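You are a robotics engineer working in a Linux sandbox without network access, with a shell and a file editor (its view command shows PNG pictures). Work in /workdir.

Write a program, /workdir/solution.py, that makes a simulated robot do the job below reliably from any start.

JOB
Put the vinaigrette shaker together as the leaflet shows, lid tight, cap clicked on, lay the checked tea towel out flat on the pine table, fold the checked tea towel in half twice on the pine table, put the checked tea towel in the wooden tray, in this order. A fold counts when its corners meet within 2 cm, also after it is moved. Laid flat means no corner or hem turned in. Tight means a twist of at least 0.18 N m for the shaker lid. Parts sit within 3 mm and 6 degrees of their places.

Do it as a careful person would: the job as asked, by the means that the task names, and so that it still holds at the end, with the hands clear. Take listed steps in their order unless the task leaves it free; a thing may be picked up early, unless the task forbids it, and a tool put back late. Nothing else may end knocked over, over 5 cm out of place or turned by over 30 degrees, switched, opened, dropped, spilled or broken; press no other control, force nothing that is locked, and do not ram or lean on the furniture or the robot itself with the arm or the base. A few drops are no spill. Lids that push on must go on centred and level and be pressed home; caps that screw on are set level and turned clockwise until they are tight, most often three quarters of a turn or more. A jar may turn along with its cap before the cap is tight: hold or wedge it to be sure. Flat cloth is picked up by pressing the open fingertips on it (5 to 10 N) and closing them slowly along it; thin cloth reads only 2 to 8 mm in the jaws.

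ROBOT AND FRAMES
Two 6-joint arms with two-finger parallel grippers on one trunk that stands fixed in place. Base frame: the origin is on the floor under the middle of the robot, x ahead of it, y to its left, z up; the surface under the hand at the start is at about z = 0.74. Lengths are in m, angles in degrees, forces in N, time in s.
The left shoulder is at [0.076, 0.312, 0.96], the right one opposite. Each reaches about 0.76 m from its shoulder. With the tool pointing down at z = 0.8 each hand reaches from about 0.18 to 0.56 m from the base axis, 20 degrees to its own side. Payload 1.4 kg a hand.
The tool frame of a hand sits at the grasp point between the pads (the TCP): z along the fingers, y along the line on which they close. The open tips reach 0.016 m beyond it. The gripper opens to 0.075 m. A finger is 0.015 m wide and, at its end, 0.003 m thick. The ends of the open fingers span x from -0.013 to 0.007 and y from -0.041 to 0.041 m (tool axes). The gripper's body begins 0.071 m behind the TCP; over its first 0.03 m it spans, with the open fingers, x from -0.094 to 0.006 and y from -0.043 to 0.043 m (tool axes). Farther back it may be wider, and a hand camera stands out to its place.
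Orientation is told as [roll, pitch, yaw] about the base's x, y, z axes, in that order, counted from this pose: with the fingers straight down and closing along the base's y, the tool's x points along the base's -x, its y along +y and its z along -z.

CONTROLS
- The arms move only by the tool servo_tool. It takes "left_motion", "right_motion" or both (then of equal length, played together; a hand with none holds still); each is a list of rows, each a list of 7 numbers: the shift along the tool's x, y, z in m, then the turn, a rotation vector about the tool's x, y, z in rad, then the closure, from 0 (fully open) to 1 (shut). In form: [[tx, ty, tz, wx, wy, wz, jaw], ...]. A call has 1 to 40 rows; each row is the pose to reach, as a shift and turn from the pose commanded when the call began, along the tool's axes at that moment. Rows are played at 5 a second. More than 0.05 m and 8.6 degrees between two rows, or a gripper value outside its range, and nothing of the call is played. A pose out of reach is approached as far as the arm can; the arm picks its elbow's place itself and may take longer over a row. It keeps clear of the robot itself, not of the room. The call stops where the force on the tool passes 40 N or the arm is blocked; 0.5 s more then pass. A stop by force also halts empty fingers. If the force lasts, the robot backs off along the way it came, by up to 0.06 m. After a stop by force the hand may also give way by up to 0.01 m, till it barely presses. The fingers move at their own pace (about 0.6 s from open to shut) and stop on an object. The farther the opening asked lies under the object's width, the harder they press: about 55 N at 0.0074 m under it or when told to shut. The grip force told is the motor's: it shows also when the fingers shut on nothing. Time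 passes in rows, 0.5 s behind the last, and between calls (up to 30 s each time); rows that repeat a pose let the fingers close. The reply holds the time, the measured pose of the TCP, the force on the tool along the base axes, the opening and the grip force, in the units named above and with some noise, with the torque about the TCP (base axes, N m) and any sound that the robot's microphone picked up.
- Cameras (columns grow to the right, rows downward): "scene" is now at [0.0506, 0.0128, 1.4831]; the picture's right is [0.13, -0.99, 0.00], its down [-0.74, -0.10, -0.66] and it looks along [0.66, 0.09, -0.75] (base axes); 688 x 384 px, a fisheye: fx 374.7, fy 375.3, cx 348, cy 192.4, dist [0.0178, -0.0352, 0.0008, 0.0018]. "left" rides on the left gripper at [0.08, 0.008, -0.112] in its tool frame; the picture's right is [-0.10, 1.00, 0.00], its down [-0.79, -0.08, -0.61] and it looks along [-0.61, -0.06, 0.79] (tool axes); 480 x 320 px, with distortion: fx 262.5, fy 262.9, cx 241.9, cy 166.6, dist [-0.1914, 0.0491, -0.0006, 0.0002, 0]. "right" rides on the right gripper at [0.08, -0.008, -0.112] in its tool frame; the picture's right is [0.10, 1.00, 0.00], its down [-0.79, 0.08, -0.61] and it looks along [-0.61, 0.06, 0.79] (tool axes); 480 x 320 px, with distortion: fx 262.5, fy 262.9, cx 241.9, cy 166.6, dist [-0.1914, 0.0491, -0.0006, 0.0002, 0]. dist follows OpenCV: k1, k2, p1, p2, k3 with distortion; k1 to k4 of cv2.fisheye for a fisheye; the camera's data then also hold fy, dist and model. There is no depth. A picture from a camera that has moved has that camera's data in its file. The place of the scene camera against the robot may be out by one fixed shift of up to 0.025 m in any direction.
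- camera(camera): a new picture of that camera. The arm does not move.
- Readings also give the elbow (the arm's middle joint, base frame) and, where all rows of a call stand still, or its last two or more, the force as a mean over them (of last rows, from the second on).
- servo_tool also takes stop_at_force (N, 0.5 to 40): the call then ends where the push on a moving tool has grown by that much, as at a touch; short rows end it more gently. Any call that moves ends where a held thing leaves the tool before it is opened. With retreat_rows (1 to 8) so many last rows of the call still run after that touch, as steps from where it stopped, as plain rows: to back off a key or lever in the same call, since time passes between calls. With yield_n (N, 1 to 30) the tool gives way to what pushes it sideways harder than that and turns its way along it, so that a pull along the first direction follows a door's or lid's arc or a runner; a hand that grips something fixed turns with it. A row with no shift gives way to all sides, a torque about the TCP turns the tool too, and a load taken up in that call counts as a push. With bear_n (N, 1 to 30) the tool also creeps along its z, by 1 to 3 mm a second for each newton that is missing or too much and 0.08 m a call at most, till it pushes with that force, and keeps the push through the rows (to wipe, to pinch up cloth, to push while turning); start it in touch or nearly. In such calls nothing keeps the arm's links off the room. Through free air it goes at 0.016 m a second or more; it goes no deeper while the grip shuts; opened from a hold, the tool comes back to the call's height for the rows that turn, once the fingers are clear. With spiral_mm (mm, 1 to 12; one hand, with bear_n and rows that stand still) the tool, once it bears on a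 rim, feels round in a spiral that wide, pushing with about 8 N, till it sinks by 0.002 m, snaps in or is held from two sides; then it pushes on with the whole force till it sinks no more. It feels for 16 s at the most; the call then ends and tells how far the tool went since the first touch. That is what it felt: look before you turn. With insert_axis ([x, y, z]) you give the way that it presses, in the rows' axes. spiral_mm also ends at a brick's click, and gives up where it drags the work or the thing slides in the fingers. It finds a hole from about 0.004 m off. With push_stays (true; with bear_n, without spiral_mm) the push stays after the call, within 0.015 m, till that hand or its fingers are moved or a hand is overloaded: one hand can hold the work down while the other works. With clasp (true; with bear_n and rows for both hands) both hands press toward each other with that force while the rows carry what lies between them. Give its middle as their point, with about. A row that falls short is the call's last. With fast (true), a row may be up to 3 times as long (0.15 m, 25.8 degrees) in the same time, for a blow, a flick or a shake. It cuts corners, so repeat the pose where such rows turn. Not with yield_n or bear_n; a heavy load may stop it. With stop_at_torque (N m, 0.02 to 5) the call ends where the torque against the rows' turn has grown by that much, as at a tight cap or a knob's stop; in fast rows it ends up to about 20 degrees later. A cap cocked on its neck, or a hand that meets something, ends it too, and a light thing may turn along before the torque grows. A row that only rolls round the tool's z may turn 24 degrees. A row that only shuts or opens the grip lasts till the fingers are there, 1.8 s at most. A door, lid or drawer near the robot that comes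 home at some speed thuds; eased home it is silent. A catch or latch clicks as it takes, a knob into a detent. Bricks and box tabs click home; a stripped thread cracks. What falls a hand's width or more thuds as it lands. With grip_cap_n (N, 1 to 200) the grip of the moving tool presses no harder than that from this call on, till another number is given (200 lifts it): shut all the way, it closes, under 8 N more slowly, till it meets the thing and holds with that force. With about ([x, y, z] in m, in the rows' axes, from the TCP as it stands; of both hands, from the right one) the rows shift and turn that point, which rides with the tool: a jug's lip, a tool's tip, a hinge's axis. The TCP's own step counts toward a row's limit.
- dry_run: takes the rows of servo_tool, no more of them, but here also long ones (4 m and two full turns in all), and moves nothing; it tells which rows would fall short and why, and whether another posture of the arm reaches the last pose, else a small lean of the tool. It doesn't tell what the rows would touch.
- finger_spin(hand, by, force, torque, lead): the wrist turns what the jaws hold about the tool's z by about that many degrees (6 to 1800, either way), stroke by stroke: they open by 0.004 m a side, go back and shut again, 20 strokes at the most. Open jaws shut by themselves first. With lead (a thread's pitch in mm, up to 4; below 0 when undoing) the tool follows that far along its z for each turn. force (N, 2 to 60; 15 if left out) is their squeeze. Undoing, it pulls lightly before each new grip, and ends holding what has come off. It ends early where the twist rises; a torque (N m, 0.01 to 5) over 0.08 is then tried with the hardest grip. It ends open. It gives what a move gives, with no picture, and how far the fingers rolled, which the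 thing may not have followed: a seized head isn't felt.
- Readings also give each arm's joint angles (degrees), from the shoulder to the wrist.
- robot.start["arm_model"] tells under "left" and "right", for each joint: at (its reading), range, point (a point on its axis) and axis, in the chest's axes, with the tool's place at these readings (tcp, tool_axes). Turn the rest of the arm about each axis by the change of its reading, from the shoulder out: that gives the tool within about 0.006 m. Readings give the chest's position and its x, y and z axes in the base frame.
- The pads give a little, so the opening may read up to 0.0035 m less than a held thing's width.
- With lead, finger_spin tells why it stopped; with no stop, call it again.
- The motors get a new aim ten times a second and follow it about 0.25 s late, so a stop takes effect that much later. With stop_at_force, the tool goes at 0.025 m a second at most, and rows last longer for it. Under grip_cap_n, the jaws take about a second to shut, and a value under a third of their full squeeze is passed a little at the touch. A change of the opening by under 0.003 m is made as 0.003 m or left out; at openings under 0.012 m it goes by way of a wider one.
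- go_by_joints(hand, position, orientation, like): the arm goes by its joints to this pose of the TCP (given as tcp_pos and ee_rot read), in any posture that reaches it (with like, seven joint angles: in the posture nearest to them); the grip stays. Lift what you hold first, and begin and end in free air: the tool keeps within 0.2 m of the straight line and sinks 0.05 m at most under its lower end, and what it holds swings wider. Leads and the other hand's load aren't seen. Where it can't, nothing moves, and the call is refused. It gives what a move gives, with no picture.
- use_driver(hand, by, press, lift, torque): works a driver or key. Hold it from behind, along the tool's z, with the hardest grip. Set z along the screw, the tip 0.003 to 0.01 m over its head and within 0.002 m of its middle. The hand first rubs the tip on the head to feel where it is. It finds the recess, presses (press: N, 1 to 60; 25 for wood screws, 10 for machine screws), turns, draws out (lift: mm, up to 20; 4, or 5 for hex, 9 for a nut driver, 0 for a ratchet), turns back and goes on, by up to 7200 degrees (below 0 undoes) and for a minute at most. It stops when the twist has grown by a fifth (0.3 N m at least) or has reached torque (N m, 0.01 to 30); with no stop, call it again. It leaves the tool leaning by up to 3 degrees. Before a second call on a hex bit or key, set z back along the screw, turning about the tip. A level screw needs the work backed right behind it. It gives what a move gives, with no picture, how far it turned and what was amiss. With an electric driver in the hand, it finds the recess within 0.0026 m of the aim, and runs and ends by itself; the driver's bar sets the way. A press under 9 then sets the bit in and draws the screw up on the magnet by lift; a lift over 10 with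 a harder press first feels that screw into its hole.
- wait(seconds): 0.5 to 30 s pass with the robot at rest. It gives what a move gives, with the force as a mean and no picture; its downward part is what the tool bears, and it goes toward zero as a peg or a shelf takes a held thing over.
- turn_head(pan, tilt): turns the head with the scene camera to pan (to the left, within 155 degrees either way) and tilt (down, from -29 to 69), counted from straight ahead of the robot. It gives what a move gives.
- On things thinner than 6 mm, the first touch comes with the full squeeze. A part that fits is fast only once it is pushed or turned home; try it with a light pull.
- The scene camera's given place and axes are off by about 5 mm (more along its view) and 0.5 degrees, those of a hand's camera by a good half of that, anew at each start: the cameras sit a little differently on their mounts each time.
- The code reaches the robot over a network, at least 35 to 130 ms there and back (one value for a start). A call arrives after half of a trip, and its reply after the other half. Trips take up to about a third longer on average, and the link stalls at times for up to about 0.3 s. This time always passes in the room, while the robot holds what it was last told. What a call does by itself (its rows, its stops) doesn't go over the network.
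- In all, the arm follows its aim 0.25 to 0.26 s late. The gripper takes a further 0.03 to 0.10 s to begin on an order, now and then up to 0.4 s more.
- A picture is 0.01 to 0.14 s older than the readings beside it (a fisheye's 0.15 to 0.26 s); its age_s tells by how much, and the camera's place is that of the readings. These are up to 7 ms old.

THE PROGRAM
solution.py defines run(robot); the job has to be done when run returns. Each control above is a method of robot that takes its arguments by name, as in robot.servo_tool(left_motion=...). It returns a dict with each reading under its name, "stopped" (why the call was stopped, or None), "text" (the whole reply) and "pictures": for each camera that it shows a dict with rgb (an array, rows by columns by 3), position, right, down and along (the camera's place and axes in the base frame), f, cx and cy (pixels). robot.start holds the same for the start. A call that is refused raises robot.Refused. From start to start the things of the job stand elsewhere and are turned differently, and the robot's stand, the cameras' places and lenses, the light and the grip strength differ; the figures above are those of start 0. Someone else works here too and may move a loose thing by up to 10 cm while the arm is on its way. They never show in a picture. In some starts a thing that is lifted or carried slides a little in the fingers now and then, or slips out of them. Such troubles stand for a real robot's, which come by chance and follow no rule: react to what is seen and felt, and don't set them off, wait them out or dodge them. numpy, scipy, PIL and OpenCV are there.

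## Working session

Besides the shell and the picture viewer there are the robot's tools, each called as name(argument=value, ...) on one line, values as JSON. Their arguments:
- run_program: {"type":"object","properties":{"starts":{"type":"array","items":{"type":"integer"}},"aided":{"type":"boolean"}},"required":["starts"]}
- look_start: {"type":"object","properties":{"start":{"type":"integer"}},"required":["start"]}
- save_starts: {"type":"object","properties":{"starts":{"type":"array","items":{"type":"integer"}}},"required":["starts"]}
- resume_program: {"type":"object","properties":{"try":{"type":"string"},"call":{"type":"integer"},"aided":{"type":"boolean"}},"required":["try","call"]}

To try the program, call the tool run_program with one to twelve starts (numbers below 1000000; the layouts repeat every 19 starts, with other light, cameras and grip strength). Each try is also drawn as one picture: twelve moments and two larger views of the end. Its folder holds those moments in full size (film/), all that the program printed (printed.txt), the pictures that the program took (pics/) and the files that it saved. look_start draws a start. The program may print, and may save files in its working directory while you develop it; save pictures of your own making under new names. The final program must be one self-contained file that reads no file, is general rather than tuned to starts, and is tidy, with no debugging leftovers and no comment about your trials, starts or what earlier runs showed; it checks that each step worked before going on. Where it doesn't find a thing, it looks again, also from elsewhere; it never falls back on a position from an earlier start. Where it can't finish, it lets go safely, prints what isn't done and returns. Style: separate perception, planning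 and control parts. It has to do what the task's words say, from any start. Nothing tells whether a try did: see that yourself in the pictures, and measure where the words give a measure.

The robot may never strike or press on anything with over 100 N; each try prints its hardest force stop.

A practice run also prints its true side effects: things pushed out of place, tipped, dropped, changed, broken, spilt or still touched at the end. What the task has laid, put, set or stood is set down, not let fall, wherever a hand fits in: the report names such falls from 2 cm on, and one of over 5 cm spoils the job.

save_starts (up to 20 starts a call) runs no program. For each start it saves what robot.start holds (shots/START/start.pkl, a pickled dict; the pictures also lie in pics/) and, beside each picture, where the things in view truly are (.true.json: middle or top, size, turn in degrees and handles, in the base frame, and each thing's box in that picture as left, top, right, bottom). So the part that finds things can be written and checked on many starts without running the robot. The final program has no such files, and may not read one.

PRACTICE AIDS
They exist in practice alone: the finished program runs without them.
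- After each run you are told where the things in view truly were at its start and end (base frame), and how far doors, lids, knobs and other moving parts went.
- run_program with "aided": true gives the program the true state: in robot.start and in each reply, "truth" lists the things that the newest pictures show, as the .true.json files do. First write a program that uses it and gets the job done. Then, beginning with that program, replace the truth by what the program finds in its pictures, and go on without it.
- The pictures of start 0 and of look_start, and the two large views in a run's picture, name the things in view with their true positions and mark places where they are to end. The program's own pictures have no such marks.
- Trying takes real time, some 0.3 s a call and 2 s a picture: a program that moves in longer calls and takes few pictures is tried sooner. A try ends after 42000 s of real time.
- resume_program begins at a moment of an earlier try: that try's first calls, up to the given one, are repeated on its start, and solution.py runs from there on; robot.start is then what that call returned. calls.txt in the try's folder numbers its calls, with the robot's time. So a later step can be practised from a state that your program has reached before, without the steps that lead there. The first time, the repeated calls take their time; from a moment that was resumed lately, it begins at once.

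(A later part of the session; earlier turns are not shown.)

View /workdir/view/a.png

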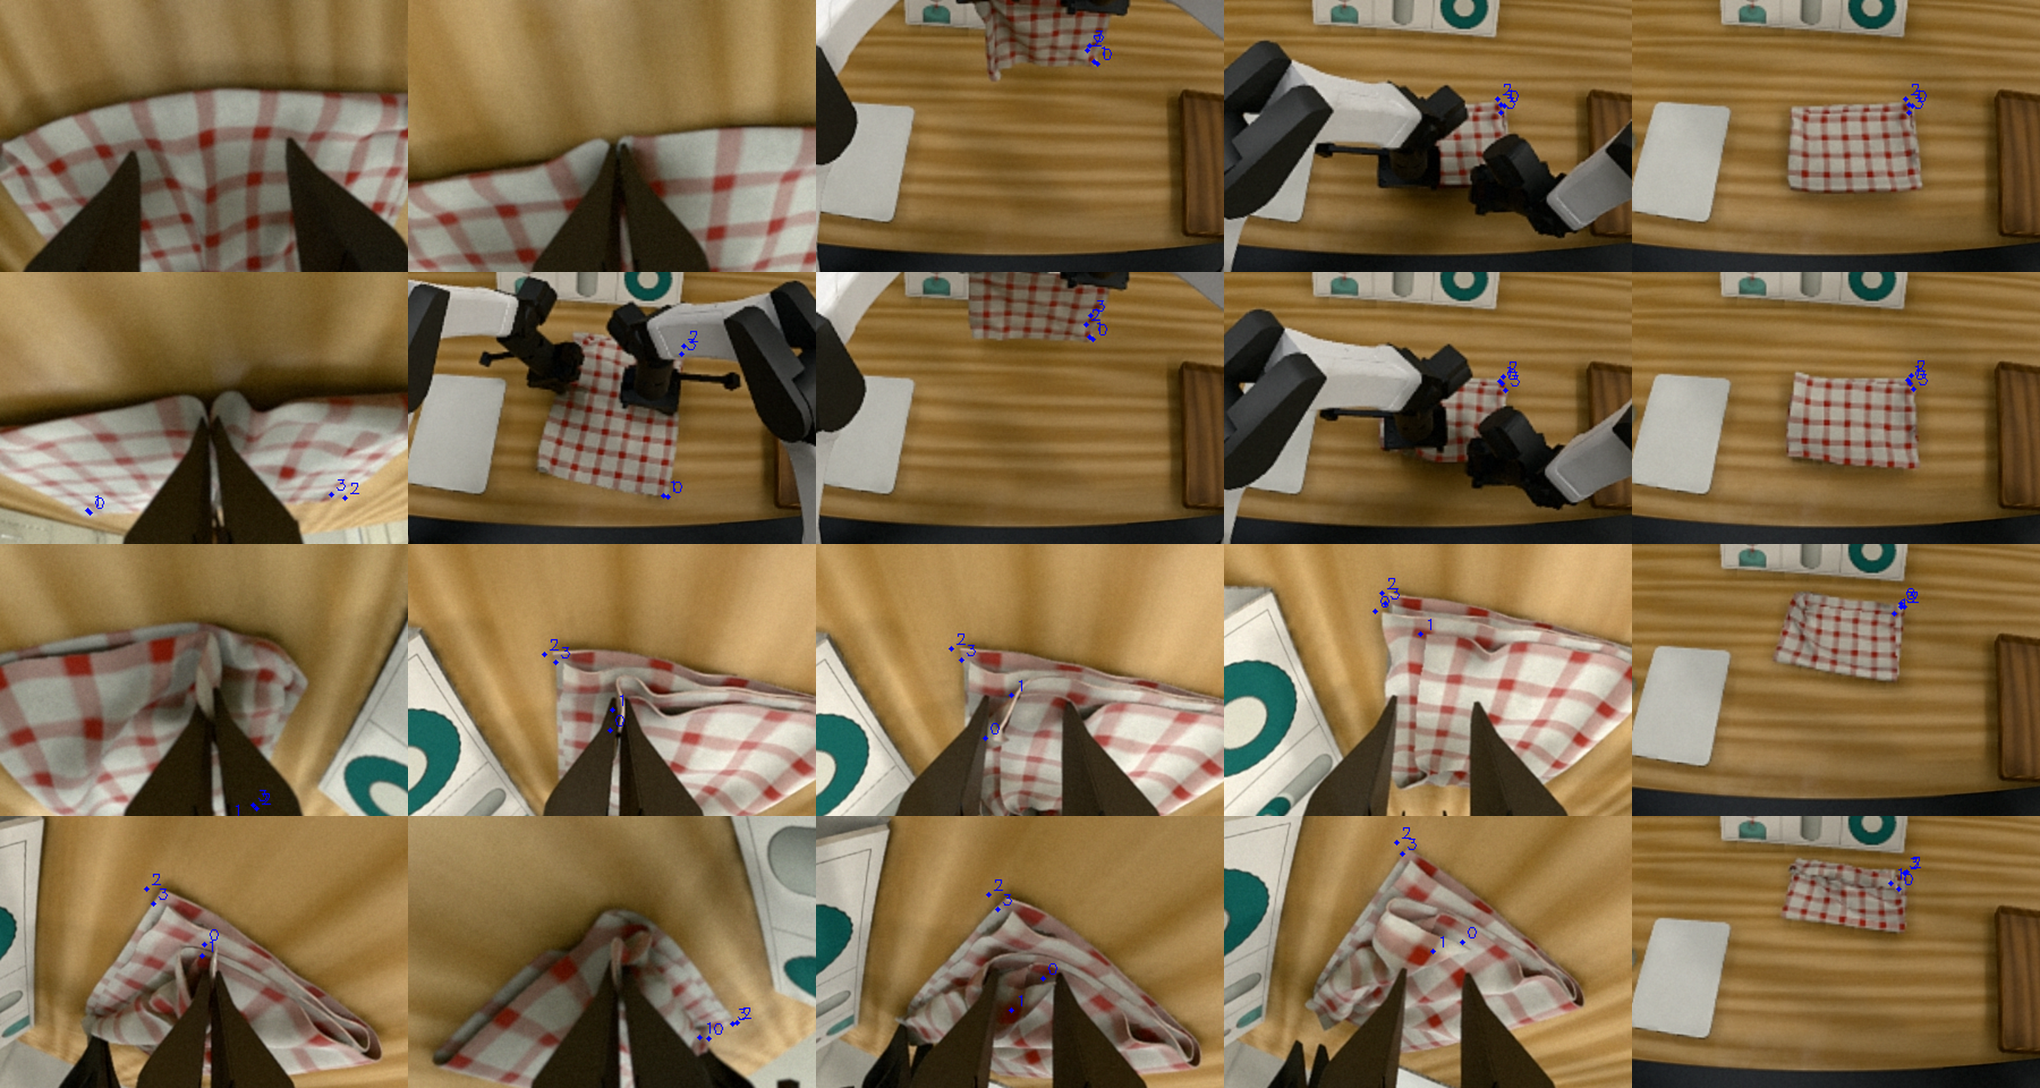

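```bash
cd /workdir/dev; python3 - <<'EOF'
s=open('xt.py').read()
s=s[:s.index('def slide')]+s[s.index('def pinch_poses'):s.index('def holdS')]
s+='''def edge_grip(job,arm,S,spot,way,gap,force=8):
    """spot: the pinned place; way: direction of ploughing"""
    rig=job.rig; pose=job.plan(arm,spot-way*gap/2,[(0,bearing(way)+90),(0,bearing(way)-90)],gap); job.hover(arm,pose)
    seen=S.seen_again(spot,job.glance(arm,spot)); trace('seen',None if seen is None else mm(seen-spot))
    if seen is not None: pose=pose.shifted(seen-spot)
    up={arm:pose.raised(0.02)}; rig.straight(up,pace=0.015,gap=gap); rig.settle(up,within=0.0015,tries=4); press(job,{arm:pose},force); level(job,[arm],gap); c0=C()
    trace('at',mm(fingertips(arm)-pose.to_base(TIPS)))
    job.work_jaws({arm:way*gap/2},0); rig.straight({arm:arm.pose.raised(0.005)},pace=0.01); job.holding.add(arm); spy('edge',arm); trace(arm.opening,'moved',mm(C()-c0)); job.check_grips()
def holdE(job,hem,d=0.0,pins=(0.042,0.032),gaps_=(0.054,0.046),yaw=0):
    rig=job.rig; L,R=rig.arms; S=sheet(job,yaw); trace(*gaps()); l,w=S.size; v=heading(S.yaw+90); H,K=(R,L) if hem<0 else (L,R)
    edge_grip(job,H,S,S.at(d,H.side*(w/2-pins[0])),-v*H.side,gaps_[0]); job.carry({H:[replace(station_of(H),lean=-v*H.side*28)]})
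    edge_grip(job,K,S,S.at(d,K.side*(w/2-pins[1])),-v*K.side,gaps_[1])
    state=(S.yaw,S.size,list(job.sag.values())); cp(job,'held2',state); return state
def layE(job,state,centre=(0.37,-0.03),turn=0,way=1,floor=0.016,pull=2,slant=0.5,end=0.0,short=None,lean=18,pace=0.012):
    rig=job.rig; L,R=rig.arms; yaw,(l,w),sag=state; job.sag=dict(zip(rig.arms,sag)); job.holding=set(rig.arms); short=short or 0.485*l
    s0={a:station_of(a) for a in rig.arms}; d=at_height(s0[L].point-s0[R].point,0); T=rotation(UP*turn); half=T@d/2; u=heading(yaw+turn)*way; push={a:unit(half)*a.side*pull for a in rig.arms}; top=short+0.04
    job.carry({a:[replace(s,point=at_height(s.point,TABLE+h+job.sag[a]),lean=-unit(d)*a.side*lean) for h in (0.04,top)] for a,s in s0.items()},hold=0,pace=0.012,push={a:unit(d)*a.side*pull for a in rig.arms})
    st=lambda a,ahead,h: Station(vec(centre,TABLE)+half*a.side+u*(ahead-short/2)+UP*(h+job.sag[a]),s0[a].yaw+turn,-unit(half)*a.side*lean)
    job.carry({a:[st(a,-0.03*slant,top)] for a in rig.arms},hold=8,push=push); spy('hang',L,R,None); trace([mm(fingertips(a)-(0,0,TABLE)-UP*job.sag[a]) for a in rig.arms])
    way_=[(0.014*slant,short-0.014)]+[(short+end-draping(h,0.006)-0.012*h/short,h) for h in np.arange(short-0.04,0.03,-0.025)]+[(short+end,floor)]
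    job.carry({a:[st(a,x,h) for x,h in way_] for a in rig.arms},pace=pace,push=push); spy('landed',L,R); trace(*gaps())
    rig.relax(L,R); job.release(L,R); job.withdraw(); away(job,'fold2')
'''
open('xu.py','w').write(s)
EOF
./mk.sh xu.py 050_start62 fold1 'layE(job,holdE(job,-1,d=-0.008))'; python3 fk.py 050_start62 fold1 2>&1 | tail
```

```text
resume 050_start62 call 416
[0] fold2 c1-c0 [4, 9, 0] c2-c3 [4, -10, 3] c3-c0 [349, -41, 1] max 357 357 open 0.49 top 0.763
4.219888687133789 ['0.447 [(18, 18, -9, 0)]', '0.07 [(21, 21, -9, 0), (21, 21, -9, 0)]', '0.082 [(19, 17, -9, 0), (19, 16, -9, 0)]', '0.079 [(20, 20, -9, 0), (19, 19, -9, 0)]']
rows 232
```

```bash
cd /workdir/dev; ls; ls src; wc -l src/*; cat xu.py
```

```text
a.py
b.py
base0.py
base1.py
base2.py
build.py
c1.py
c2.py
c3.py
c4.py
c5.py
c6.py
cam.py
d1.py
d2.py
d3.py
d4.py
d5.py
d6.py
d7.py
d8.py
d9.py
data.py
dbg.py
dry.pkl
e1.py
e2.py
e3.py
e4.py
e5.py
e6.py
e7.py
ed.py
env.py
err.pkl
err_005_start17.pkl
err_005_start3.pkl
fake.py
fk.py
kin.py
layouts.pkl
mk.sh
mont.py
o1.py
o2.py
o3.py
ortho.py
overviews.pkl
p0.py
p1.py
p10.py
p11.py
p12.py
p2.py
p3.py
p4.py
p5.py
p6.py
p7.py
p8.py
p9.py
pairs.pkl
q1.py
q2.py
q3.py
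q4.py
q5.py
q6.py
r1.py
r2.py
s1.py
s2.py
src
src_bak_038
src_bak_064
src_bak_074
t.sh
t1.py
t2.py
t3.py
t4.py
t5.py
t6.py
t7.py
t8.py
t9.py
tr.sh
v1.py
v2.py
v3.py
v4.py
v5.py
v6.py
v7.py
v8.py
v9.py
w1.py
x1.py
x10.py
x11.py
x12.py
x13.py
x14.py
x15.py
x2.py
x3.py
x4.py
x5.py
x6.py
x7.py
x8.py
x9.py
xd.py
xf.py
xg.py
xh.py
xi.py
xj.py
xk.py
xl.py
xm.py
xn.py
xo.py
xp.py
xs.py
xt.py
xu.py
z.py
zz.sh
10_geometry.py
20_view.py
22_calibration.py
23_layout.py
24_parts.py
26_cloth.py
30_planning.py
32_cloth_planning.py
40_control.py
50_job.py
52_shaker.py
60_towel.py
   215 src/10_geometry.py
   256 src/20_view.py
   104 src/22_calibration.py
    69 src/23_layout.py
   364 src/24_parts.py
   201 src/26_cloth.py
   314 src/30_planning.py
   157 src/32_cloth_planning.py
   265 src/40_control.py
    37 src/50_job.py
   343 src/52_shaker.py
   214 src/60_towel.py
  2539 total
def resume(robot):
    rig,(layout,parts,extra)=restore(robot,BLOB); job=Folder(rig,layout,parts.values()); job.parts=parts; job.extra=extra; return job
def cp(job,name,extra=None): checkpoint(name,job.rig,(job.layout,job.parts,extra))
def away(job,name):
    c=job.survey(); trace(name,*gaps(),level=0); cp(job,name); return c
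def sheet(job,yaw=0):
    S=Sheet(job.survey(),yaw); trace('sheet',mm(S.size),round(S.yaw,1),mm(S.at(0,0))); return S
def roll_of(pose): return math.degrees(pose.R[2,1])
def rolled(pose,angle): return pose.turned(rotation(unit(np.cross(pose.R[:,1],UP))*angle),pose.to_base(TIPS))
def lever(arm):
    pose=arm.pose; return (arm.torque-np.cross(pose.R@TIPS,arm.force))@unit(np.cross(pose.R[:,1],UP))/max(arm.force[2],3)
def plan_pair(arms,spots,line,room,gap):
    options={}
    for arm,spot in spots.items():
        yaw=bearing(sum(spots.values())/2-spot); yaw=line+(0 if abs(wrap(yaw-line))<90 else 180)
        poses=[(pitch,tips_at(spot,tool_axes(yaw,pitch))) for pitch in range(-24,45,2)]
        options[arm]=[(cost,pose) for pitch,pose in poses if (cost:=0.3*awkwardness(arm,pose,room,gap)+(pitch/20)**4)<math.inf]
    for picks in sorted(itertools.product(*options.values()),key=lambda picks:sum(c for c,_ in picks)):
        poses=dict(zip(options,(p for _,p in picks)))
        if arm_gap(arms,poses)>0.027: return poses
    raise Trouble('no room for both hands')
def press(job,poses,force):
    rig=job.rig; low={a:p.raised(0.004) for a,p in poses.items()}; pushes={a:0.0 for a in poses}
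    rig.straight(low,pace=0.006,free=False)
    for _ in range(7):
        light=[a for a in poses if a.force[2]<force-2]
        if not light: break
        for a in light: pushes[a]+=min(force-a.force[2],4 if a.force[2]<3 else 7)
        rig.follow({a:[low[a]] for a in light},least=2,push={a:-UP*pushes[a] for a in light})
    for a,p in poses.items(): job.sag[a]=a.pose.p[2]-p.p[2]
    trace('pressed',[(mm(a.pose.p-p.p),round(a.force[2],1)) for a,p in poses.items()])
def level(job,arms,gap):
    bounds={a:[-math.inf,math.inf] for a in arms}; last={a:0 for a in arms}; log={a:[] for a in arms}
    for _ in range(9):
        goals={}
        for a in arms:
            lv,roll=lever(a),roll_of(a.pose); log[a].append((round(roll,2),mm(lv)))
            if abs(lv)<0.22*gap: continue
            way=np.sign(lv); bounds[a][int(lv<0)]=roll
            step=np.clip((bounds[a][int(lv>0)]-roll)*way/2,0.2,0.8*min(abs(lv)/(gap/2),1)**2+0.1)+0.3*(way!=last[a]); last[a]=way
            goals[a]=rolled(a.target,way*step)
        if not goals: break
        job.rig.nudge(goals)
    for a in arms: trace('level',a.name,str(log[a]).replace('np.float64',''),round(a.force[2],1))
def ridge2(job,S,spots,axis,gap=0.056,force=9):
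    rig=job.rig; way=heading(S.yaw+90*axis); poses=plan_pair(rig.arms,spots,bearing(way)+90,job.room,gap)
    rig.follow({a:[overhead(a,p),p.raised(0.065)] for a,p in poses.items()},gap=WIDEST,grip_cap_n=200)
    for a in poses:
        seen=S.seen_again(spots[a],job.glance(a,spots[a]))
        if seen is not None: poses[a]=poses[a].shifted(seen-spots[a])
    up={a:p.raised(0.02) for a,p in poses.items()}
    rig.straight(up,pace=0.015,gap=gap); rig.settle(up,within=0.002,tries=3)
    press(job,poses,force); level(job,list(poses),gap)
    job.work_jaws({a:np.zeros(3) for a in spots},0)
    rig.straight({a:a.pose.raised(0.006) for a in poses},pace=0.01)
    job.holding|=set(spots); trace([a.opening for a in spots]); job.check_grips()
def lay2(job,short,centre,way,turn=0,floor=0.008,back=10,taut=0.004,pull=4,slant=0.5,end=0.004,pace=0.012):
    rig=job.rig; L,R=rig.arms; starts={a:station_of(a) for a in rig.arms}; d=at_height(starts[L].point-starts[R].point,0); half=rotation(UP*turn)@unit(d)*(norm(d)+taut)/2
    job.carry({a:[replace(s,point=at_height(s.point,TABLE+0.03)+unit(d)*a.side*taut/2)] for a,s in starts.items()},hold=0,pace=0.008,push={a:unit(d)*a.side*pull for a in rig.arms})
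    top=short+0.03
    job.carry({a:[replace(s,point=at_height(s.point,TABLE+top)+unit(d)*a.side*taut/2)] for a,s in starts.items()},hold=0,push={a:a.load for a in rig.arms})
    st=lambda a,ahead,h,b=0: Station(vec(centre,TABLE)+half*a.side+way*ahead+UP*(h+job.sag[a]),starts[a].yaw+turn,rotation(UP*turn)@starts[a].lean-way*b)
    push={a:unit(half)*a.side*pull for a in rig.arms}
    job.carry({a:[st(a,-0.03*slant,top)] for a in rig.arms},hold=8,push=push); spy('hang',L,R); trace([mm(fingertips(a)-(0,0,TABLE)-UP*job.sag[a]) for a in rig.arms])
    way_=[(0.014*slant,short-0.014)]+[(short+end-draping(h,0.006)-0.012*h/short,h) for h in np.arange(short-0.04,0.025,-0.025)]+[(short+end,floor)]
    job.carry({a:[st(a,x,h,back*(1-h/short)) for x,h in way_] for a in rig.arms},pace=pace,push=push); spy('landed',L,R); trace(*gaps())
def foldM(job,d=0.006,inset=0.012,centre=(0.40,-0.05),yaw=20,gap=0.056,force=9,**o):
    L,R=job.rig.arms; S=sheet(job); w,l=S.size
    ridge2(job,S,{L:S.at(d,l/2-inset),R:S.at(d,-l/2+inset)},0,gap,force)
    cp(job,'held1',(0.14,S.yaw,list(job.sag.values())))
    lay2(job,0.485*w-0.028,vec(centre)+0.08*heading(yaw)[:2],heading(180+yaw),yaw-S.yaw,**o)
def move_shaker(job,site=(0.34,0.58)):
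    sj=object.__new__(ShakerJob); sj.rig,sj.arm,sj.layout,sj.parts,sj.held=job.rig,job.rig.left,job.layout,job.parts,None
    sj.take_by_lid(); job.rig.straight({sj.arm:sj.arm.target.raised(0.04)},pace=0.012); sj.put(standing(SHAKER,vec(site,TABLE))); job.rig.travel(sj.arm,parking(sj.arm),gap=WIDEST); job.room=Room(job.layout,job.parts.values(),heap=False); away(job,'laid2')
def pinch_poses(arm,spot,yaws,room,gap):
    poses=[(cost+(pitch/22)**2,tips_at(spot,tool_axes(yaw,pitch))) for (cost,yaw),pitch in itertools.product(yaws,range(-42,43,6))]
    return sorted(((total,pose) for cost,pose in poses if (total:=cost+0.5*awkwardness(arm,pose,room,gap))<math.inf),key=lambda o:o[0])[:40]
def plan_pinches(arms,spec,room):
    O={a:pinch_poses(a,s,y,room,g) for a,(s,y,g) in spec.items()}
    for picks in sorted(itertools.product(*O.values()),key=lambda p:sum(x[0] for x in p)):
        poses=dict(zip(O,(p[1] for p in picks)))
        if arm_gap(arms,poses)>0.03 and arm_gap(arms,{a:p.raised(0.065) for a,p in poses.items()})>0.025: return poses
    raise Trouble('no room for both hands')
def edge_grip(job,arm,S,spot,way,gap,force=8):
    """spot: the pinned place; way: direction of ploughing"""
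    rig=job.rig; pose=job.plan(arm,spot-way*gap/2,[(0,bearing(way)+90),(0,bearing(way)-90)],gap); job.hover(arm,pose)
    seen=S.seen_again(spot,job.glance(arm,spot)); trace('seen',None if seen is None else mm(seen-spot))
    if seen is not None: pose=pose.shifted(seen-spot)
    up={arm:pose.raised(0.02)}; rig.straight(up,pace=0.015,gap=gap); rig.settle(up,within=0.0015,tries=4); press(job,{arm:pose},force); level(job,[arm],gap); c0=C()
    trace('at',mm(fingertips(arm)-pose.to_base(TIPS)))
    job.work_jaws({arm:way*gap/2},0); rig.straight({arm:arm.pose.raised(0.005)},pace=0.01); job.holding.add(arm); spy('edge',arm); trace(arm.opening,'moved',mm(C()-c0)); job.check_grips()
def holdE(job,hem,d=0.0,pins=(0.042,0.032),gaps_=(0.054,0.046),yaw=0):
    rig=job.rig; L,R=rig.arms; S=sheet(job,yaw); trace(*gaps()); l,w=S.size; v=heading(S.yaw+90); H,K=(R,L) if hem<0 else (L,R)
    edge_grip(job,H,S,S.at(d,H.side*(w/2-pins[0])),-v*H.side,gaps_[0]); job.carry({H:[replace(station_of(H),lean=-v*H.side*28)]})
    edge_grip(job,K,S,S.at(d,K.side*(w/2-pins[1])),-v*K.side,gaps_[1])
    state=(S.yaw,S.size,list(job.sag.values())); cp(job,'held2',state); return state
def layE(job,state,centre=(0.37,-0.03),turn=0,way=1,floor=0.016,pull=2,slant=0.5,end=0.0,short=None,lean=18,pace=0.012):
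    rig=job.rig; L,R=rig.arms; yaw,(l,w),sag=state; job.sag=dict(zip(rig.arms,sag)); job.holding=set(rig.arms); short=short or 0.485*l
    s0={a:station_of(a) for a in rig.arms}; d=at_height(s0[L].point-s0[R].point,0); T=rotation(UP*turn); half=T@d/2; u=heading(yaw+turn)*way; push={a:unit(half)*a.side*pull for a in rig.arms}; top=short+0.04
    job.carry({a:[replace(s,point=at_height(s.point,TABLE+h+job.sag[a]),lean=-unit(d)*a.side*lean) for h in (0.04,top)] for a,s in s0.items()},hold=0,pace=0.012,push={a:unit(d)*a.side*pull for a in rig.arms})
    st=lambda a,ahead,h: Station(vec(centre,TABLE)+half*a.side+u*(ahead-short/2)+UP*(h+job.sag[a]),s0[a].yaw+turn,-unit(half)*a.side*lean)
    job.carry({a:[st(a,-0.03*slant,top)] for a in rig.arms},hold=8,push=push); spy('hang',L,R,None); trace([mm(fingertips(a)-(0,0,TABLE)-UP*job.sag[a]) for a in rig.arms])
    way_=[(0.014*slant,short-0.014)]+[(short+end-draping(h,0.006)-0.012*h/short,h) for h in np.arange(short-0.04,0.03,-0.025)]+[(short+end,floor)]
    job.carry({a:[st(a,x,h) for x,h in way_] for a in rig.arms},pace=pace,push=push); spy('landed',L,R); trace(*gaps())
    rig.relax(L,R); job.release(L,R); job.withdraw(); away(job,'fold2')
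```

resume_program(try="050_start62", call=416, aided=true)

```text
start 62: the program ran to its end; ended at 971 s after 45 calls; force stops 0; side effects: none; picture: runs/097_start62/film.png
truly, at the start (base frame, m): vinaigrette shaker middle [0.567, 0.199, 0.767], turned 81.0 degrees; strainer insert middle [0.406, 0.342, 0.754], turned -126.0 degrees; shaker lid middle [0.308, 0.396, 0.764], turned -136.0 degrees; spout cap middle [0.326, 0.236, 0.755], turned -21.0 degrees; checked tea towel middle [0.373, -0.029, 0.764], its own corners [[0.402, -0.084, 0.741], [0.246, 0.004, 0.741], [0.295, -0.092, 0.743], [0.57, -0.007, 0.741]], 16% lying open; pine table top [0.535, -0.05, 0.74], turned -90.0 degrees; linen tray top [0.336, -0.437, 0.745], turned -99.0 degrees; prep board middle [0.36, 0.296, 0.743], turned -94.0 degrees
truly, at the end (base frame, m): vinaigrette shaker middle [0.387, 0.424, 0.8], turned 4.0 degrees; shaker lid middle [0.387, 0.424, 0.862], turned 98.0 degrees; spout cap middle [0.387, 0.424, 0.878], turned 9.0 degrees; checked tea towel middle [0.407, -0.031, 0.749], its own corners [[0.268, -0.133, 0.743], [0.272, -0.125, 0.743], [0.325, -0.109, 0.741], [0.368, -0.137, 0.749]], 30% lying open; pine table top [0.535, -0.05, 0.74], turned -90.0 degrees; linen tray top [0.336, -0.437, 0.745], turned -99.0 degrees; wooden tray middle [0.336, -0.437, 0.755], turned -99.0 degrees; prep board middle [0.36, 0.296, 0.743], turned -94.0 degrees
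[461] fold2 c1-c0 [4, 8, 0] c2-c3 [-43, 28, -8] c3-c0 [100, -4, 6] max 100 100 open 0.3 top 0.774
real 241 calls 461
```

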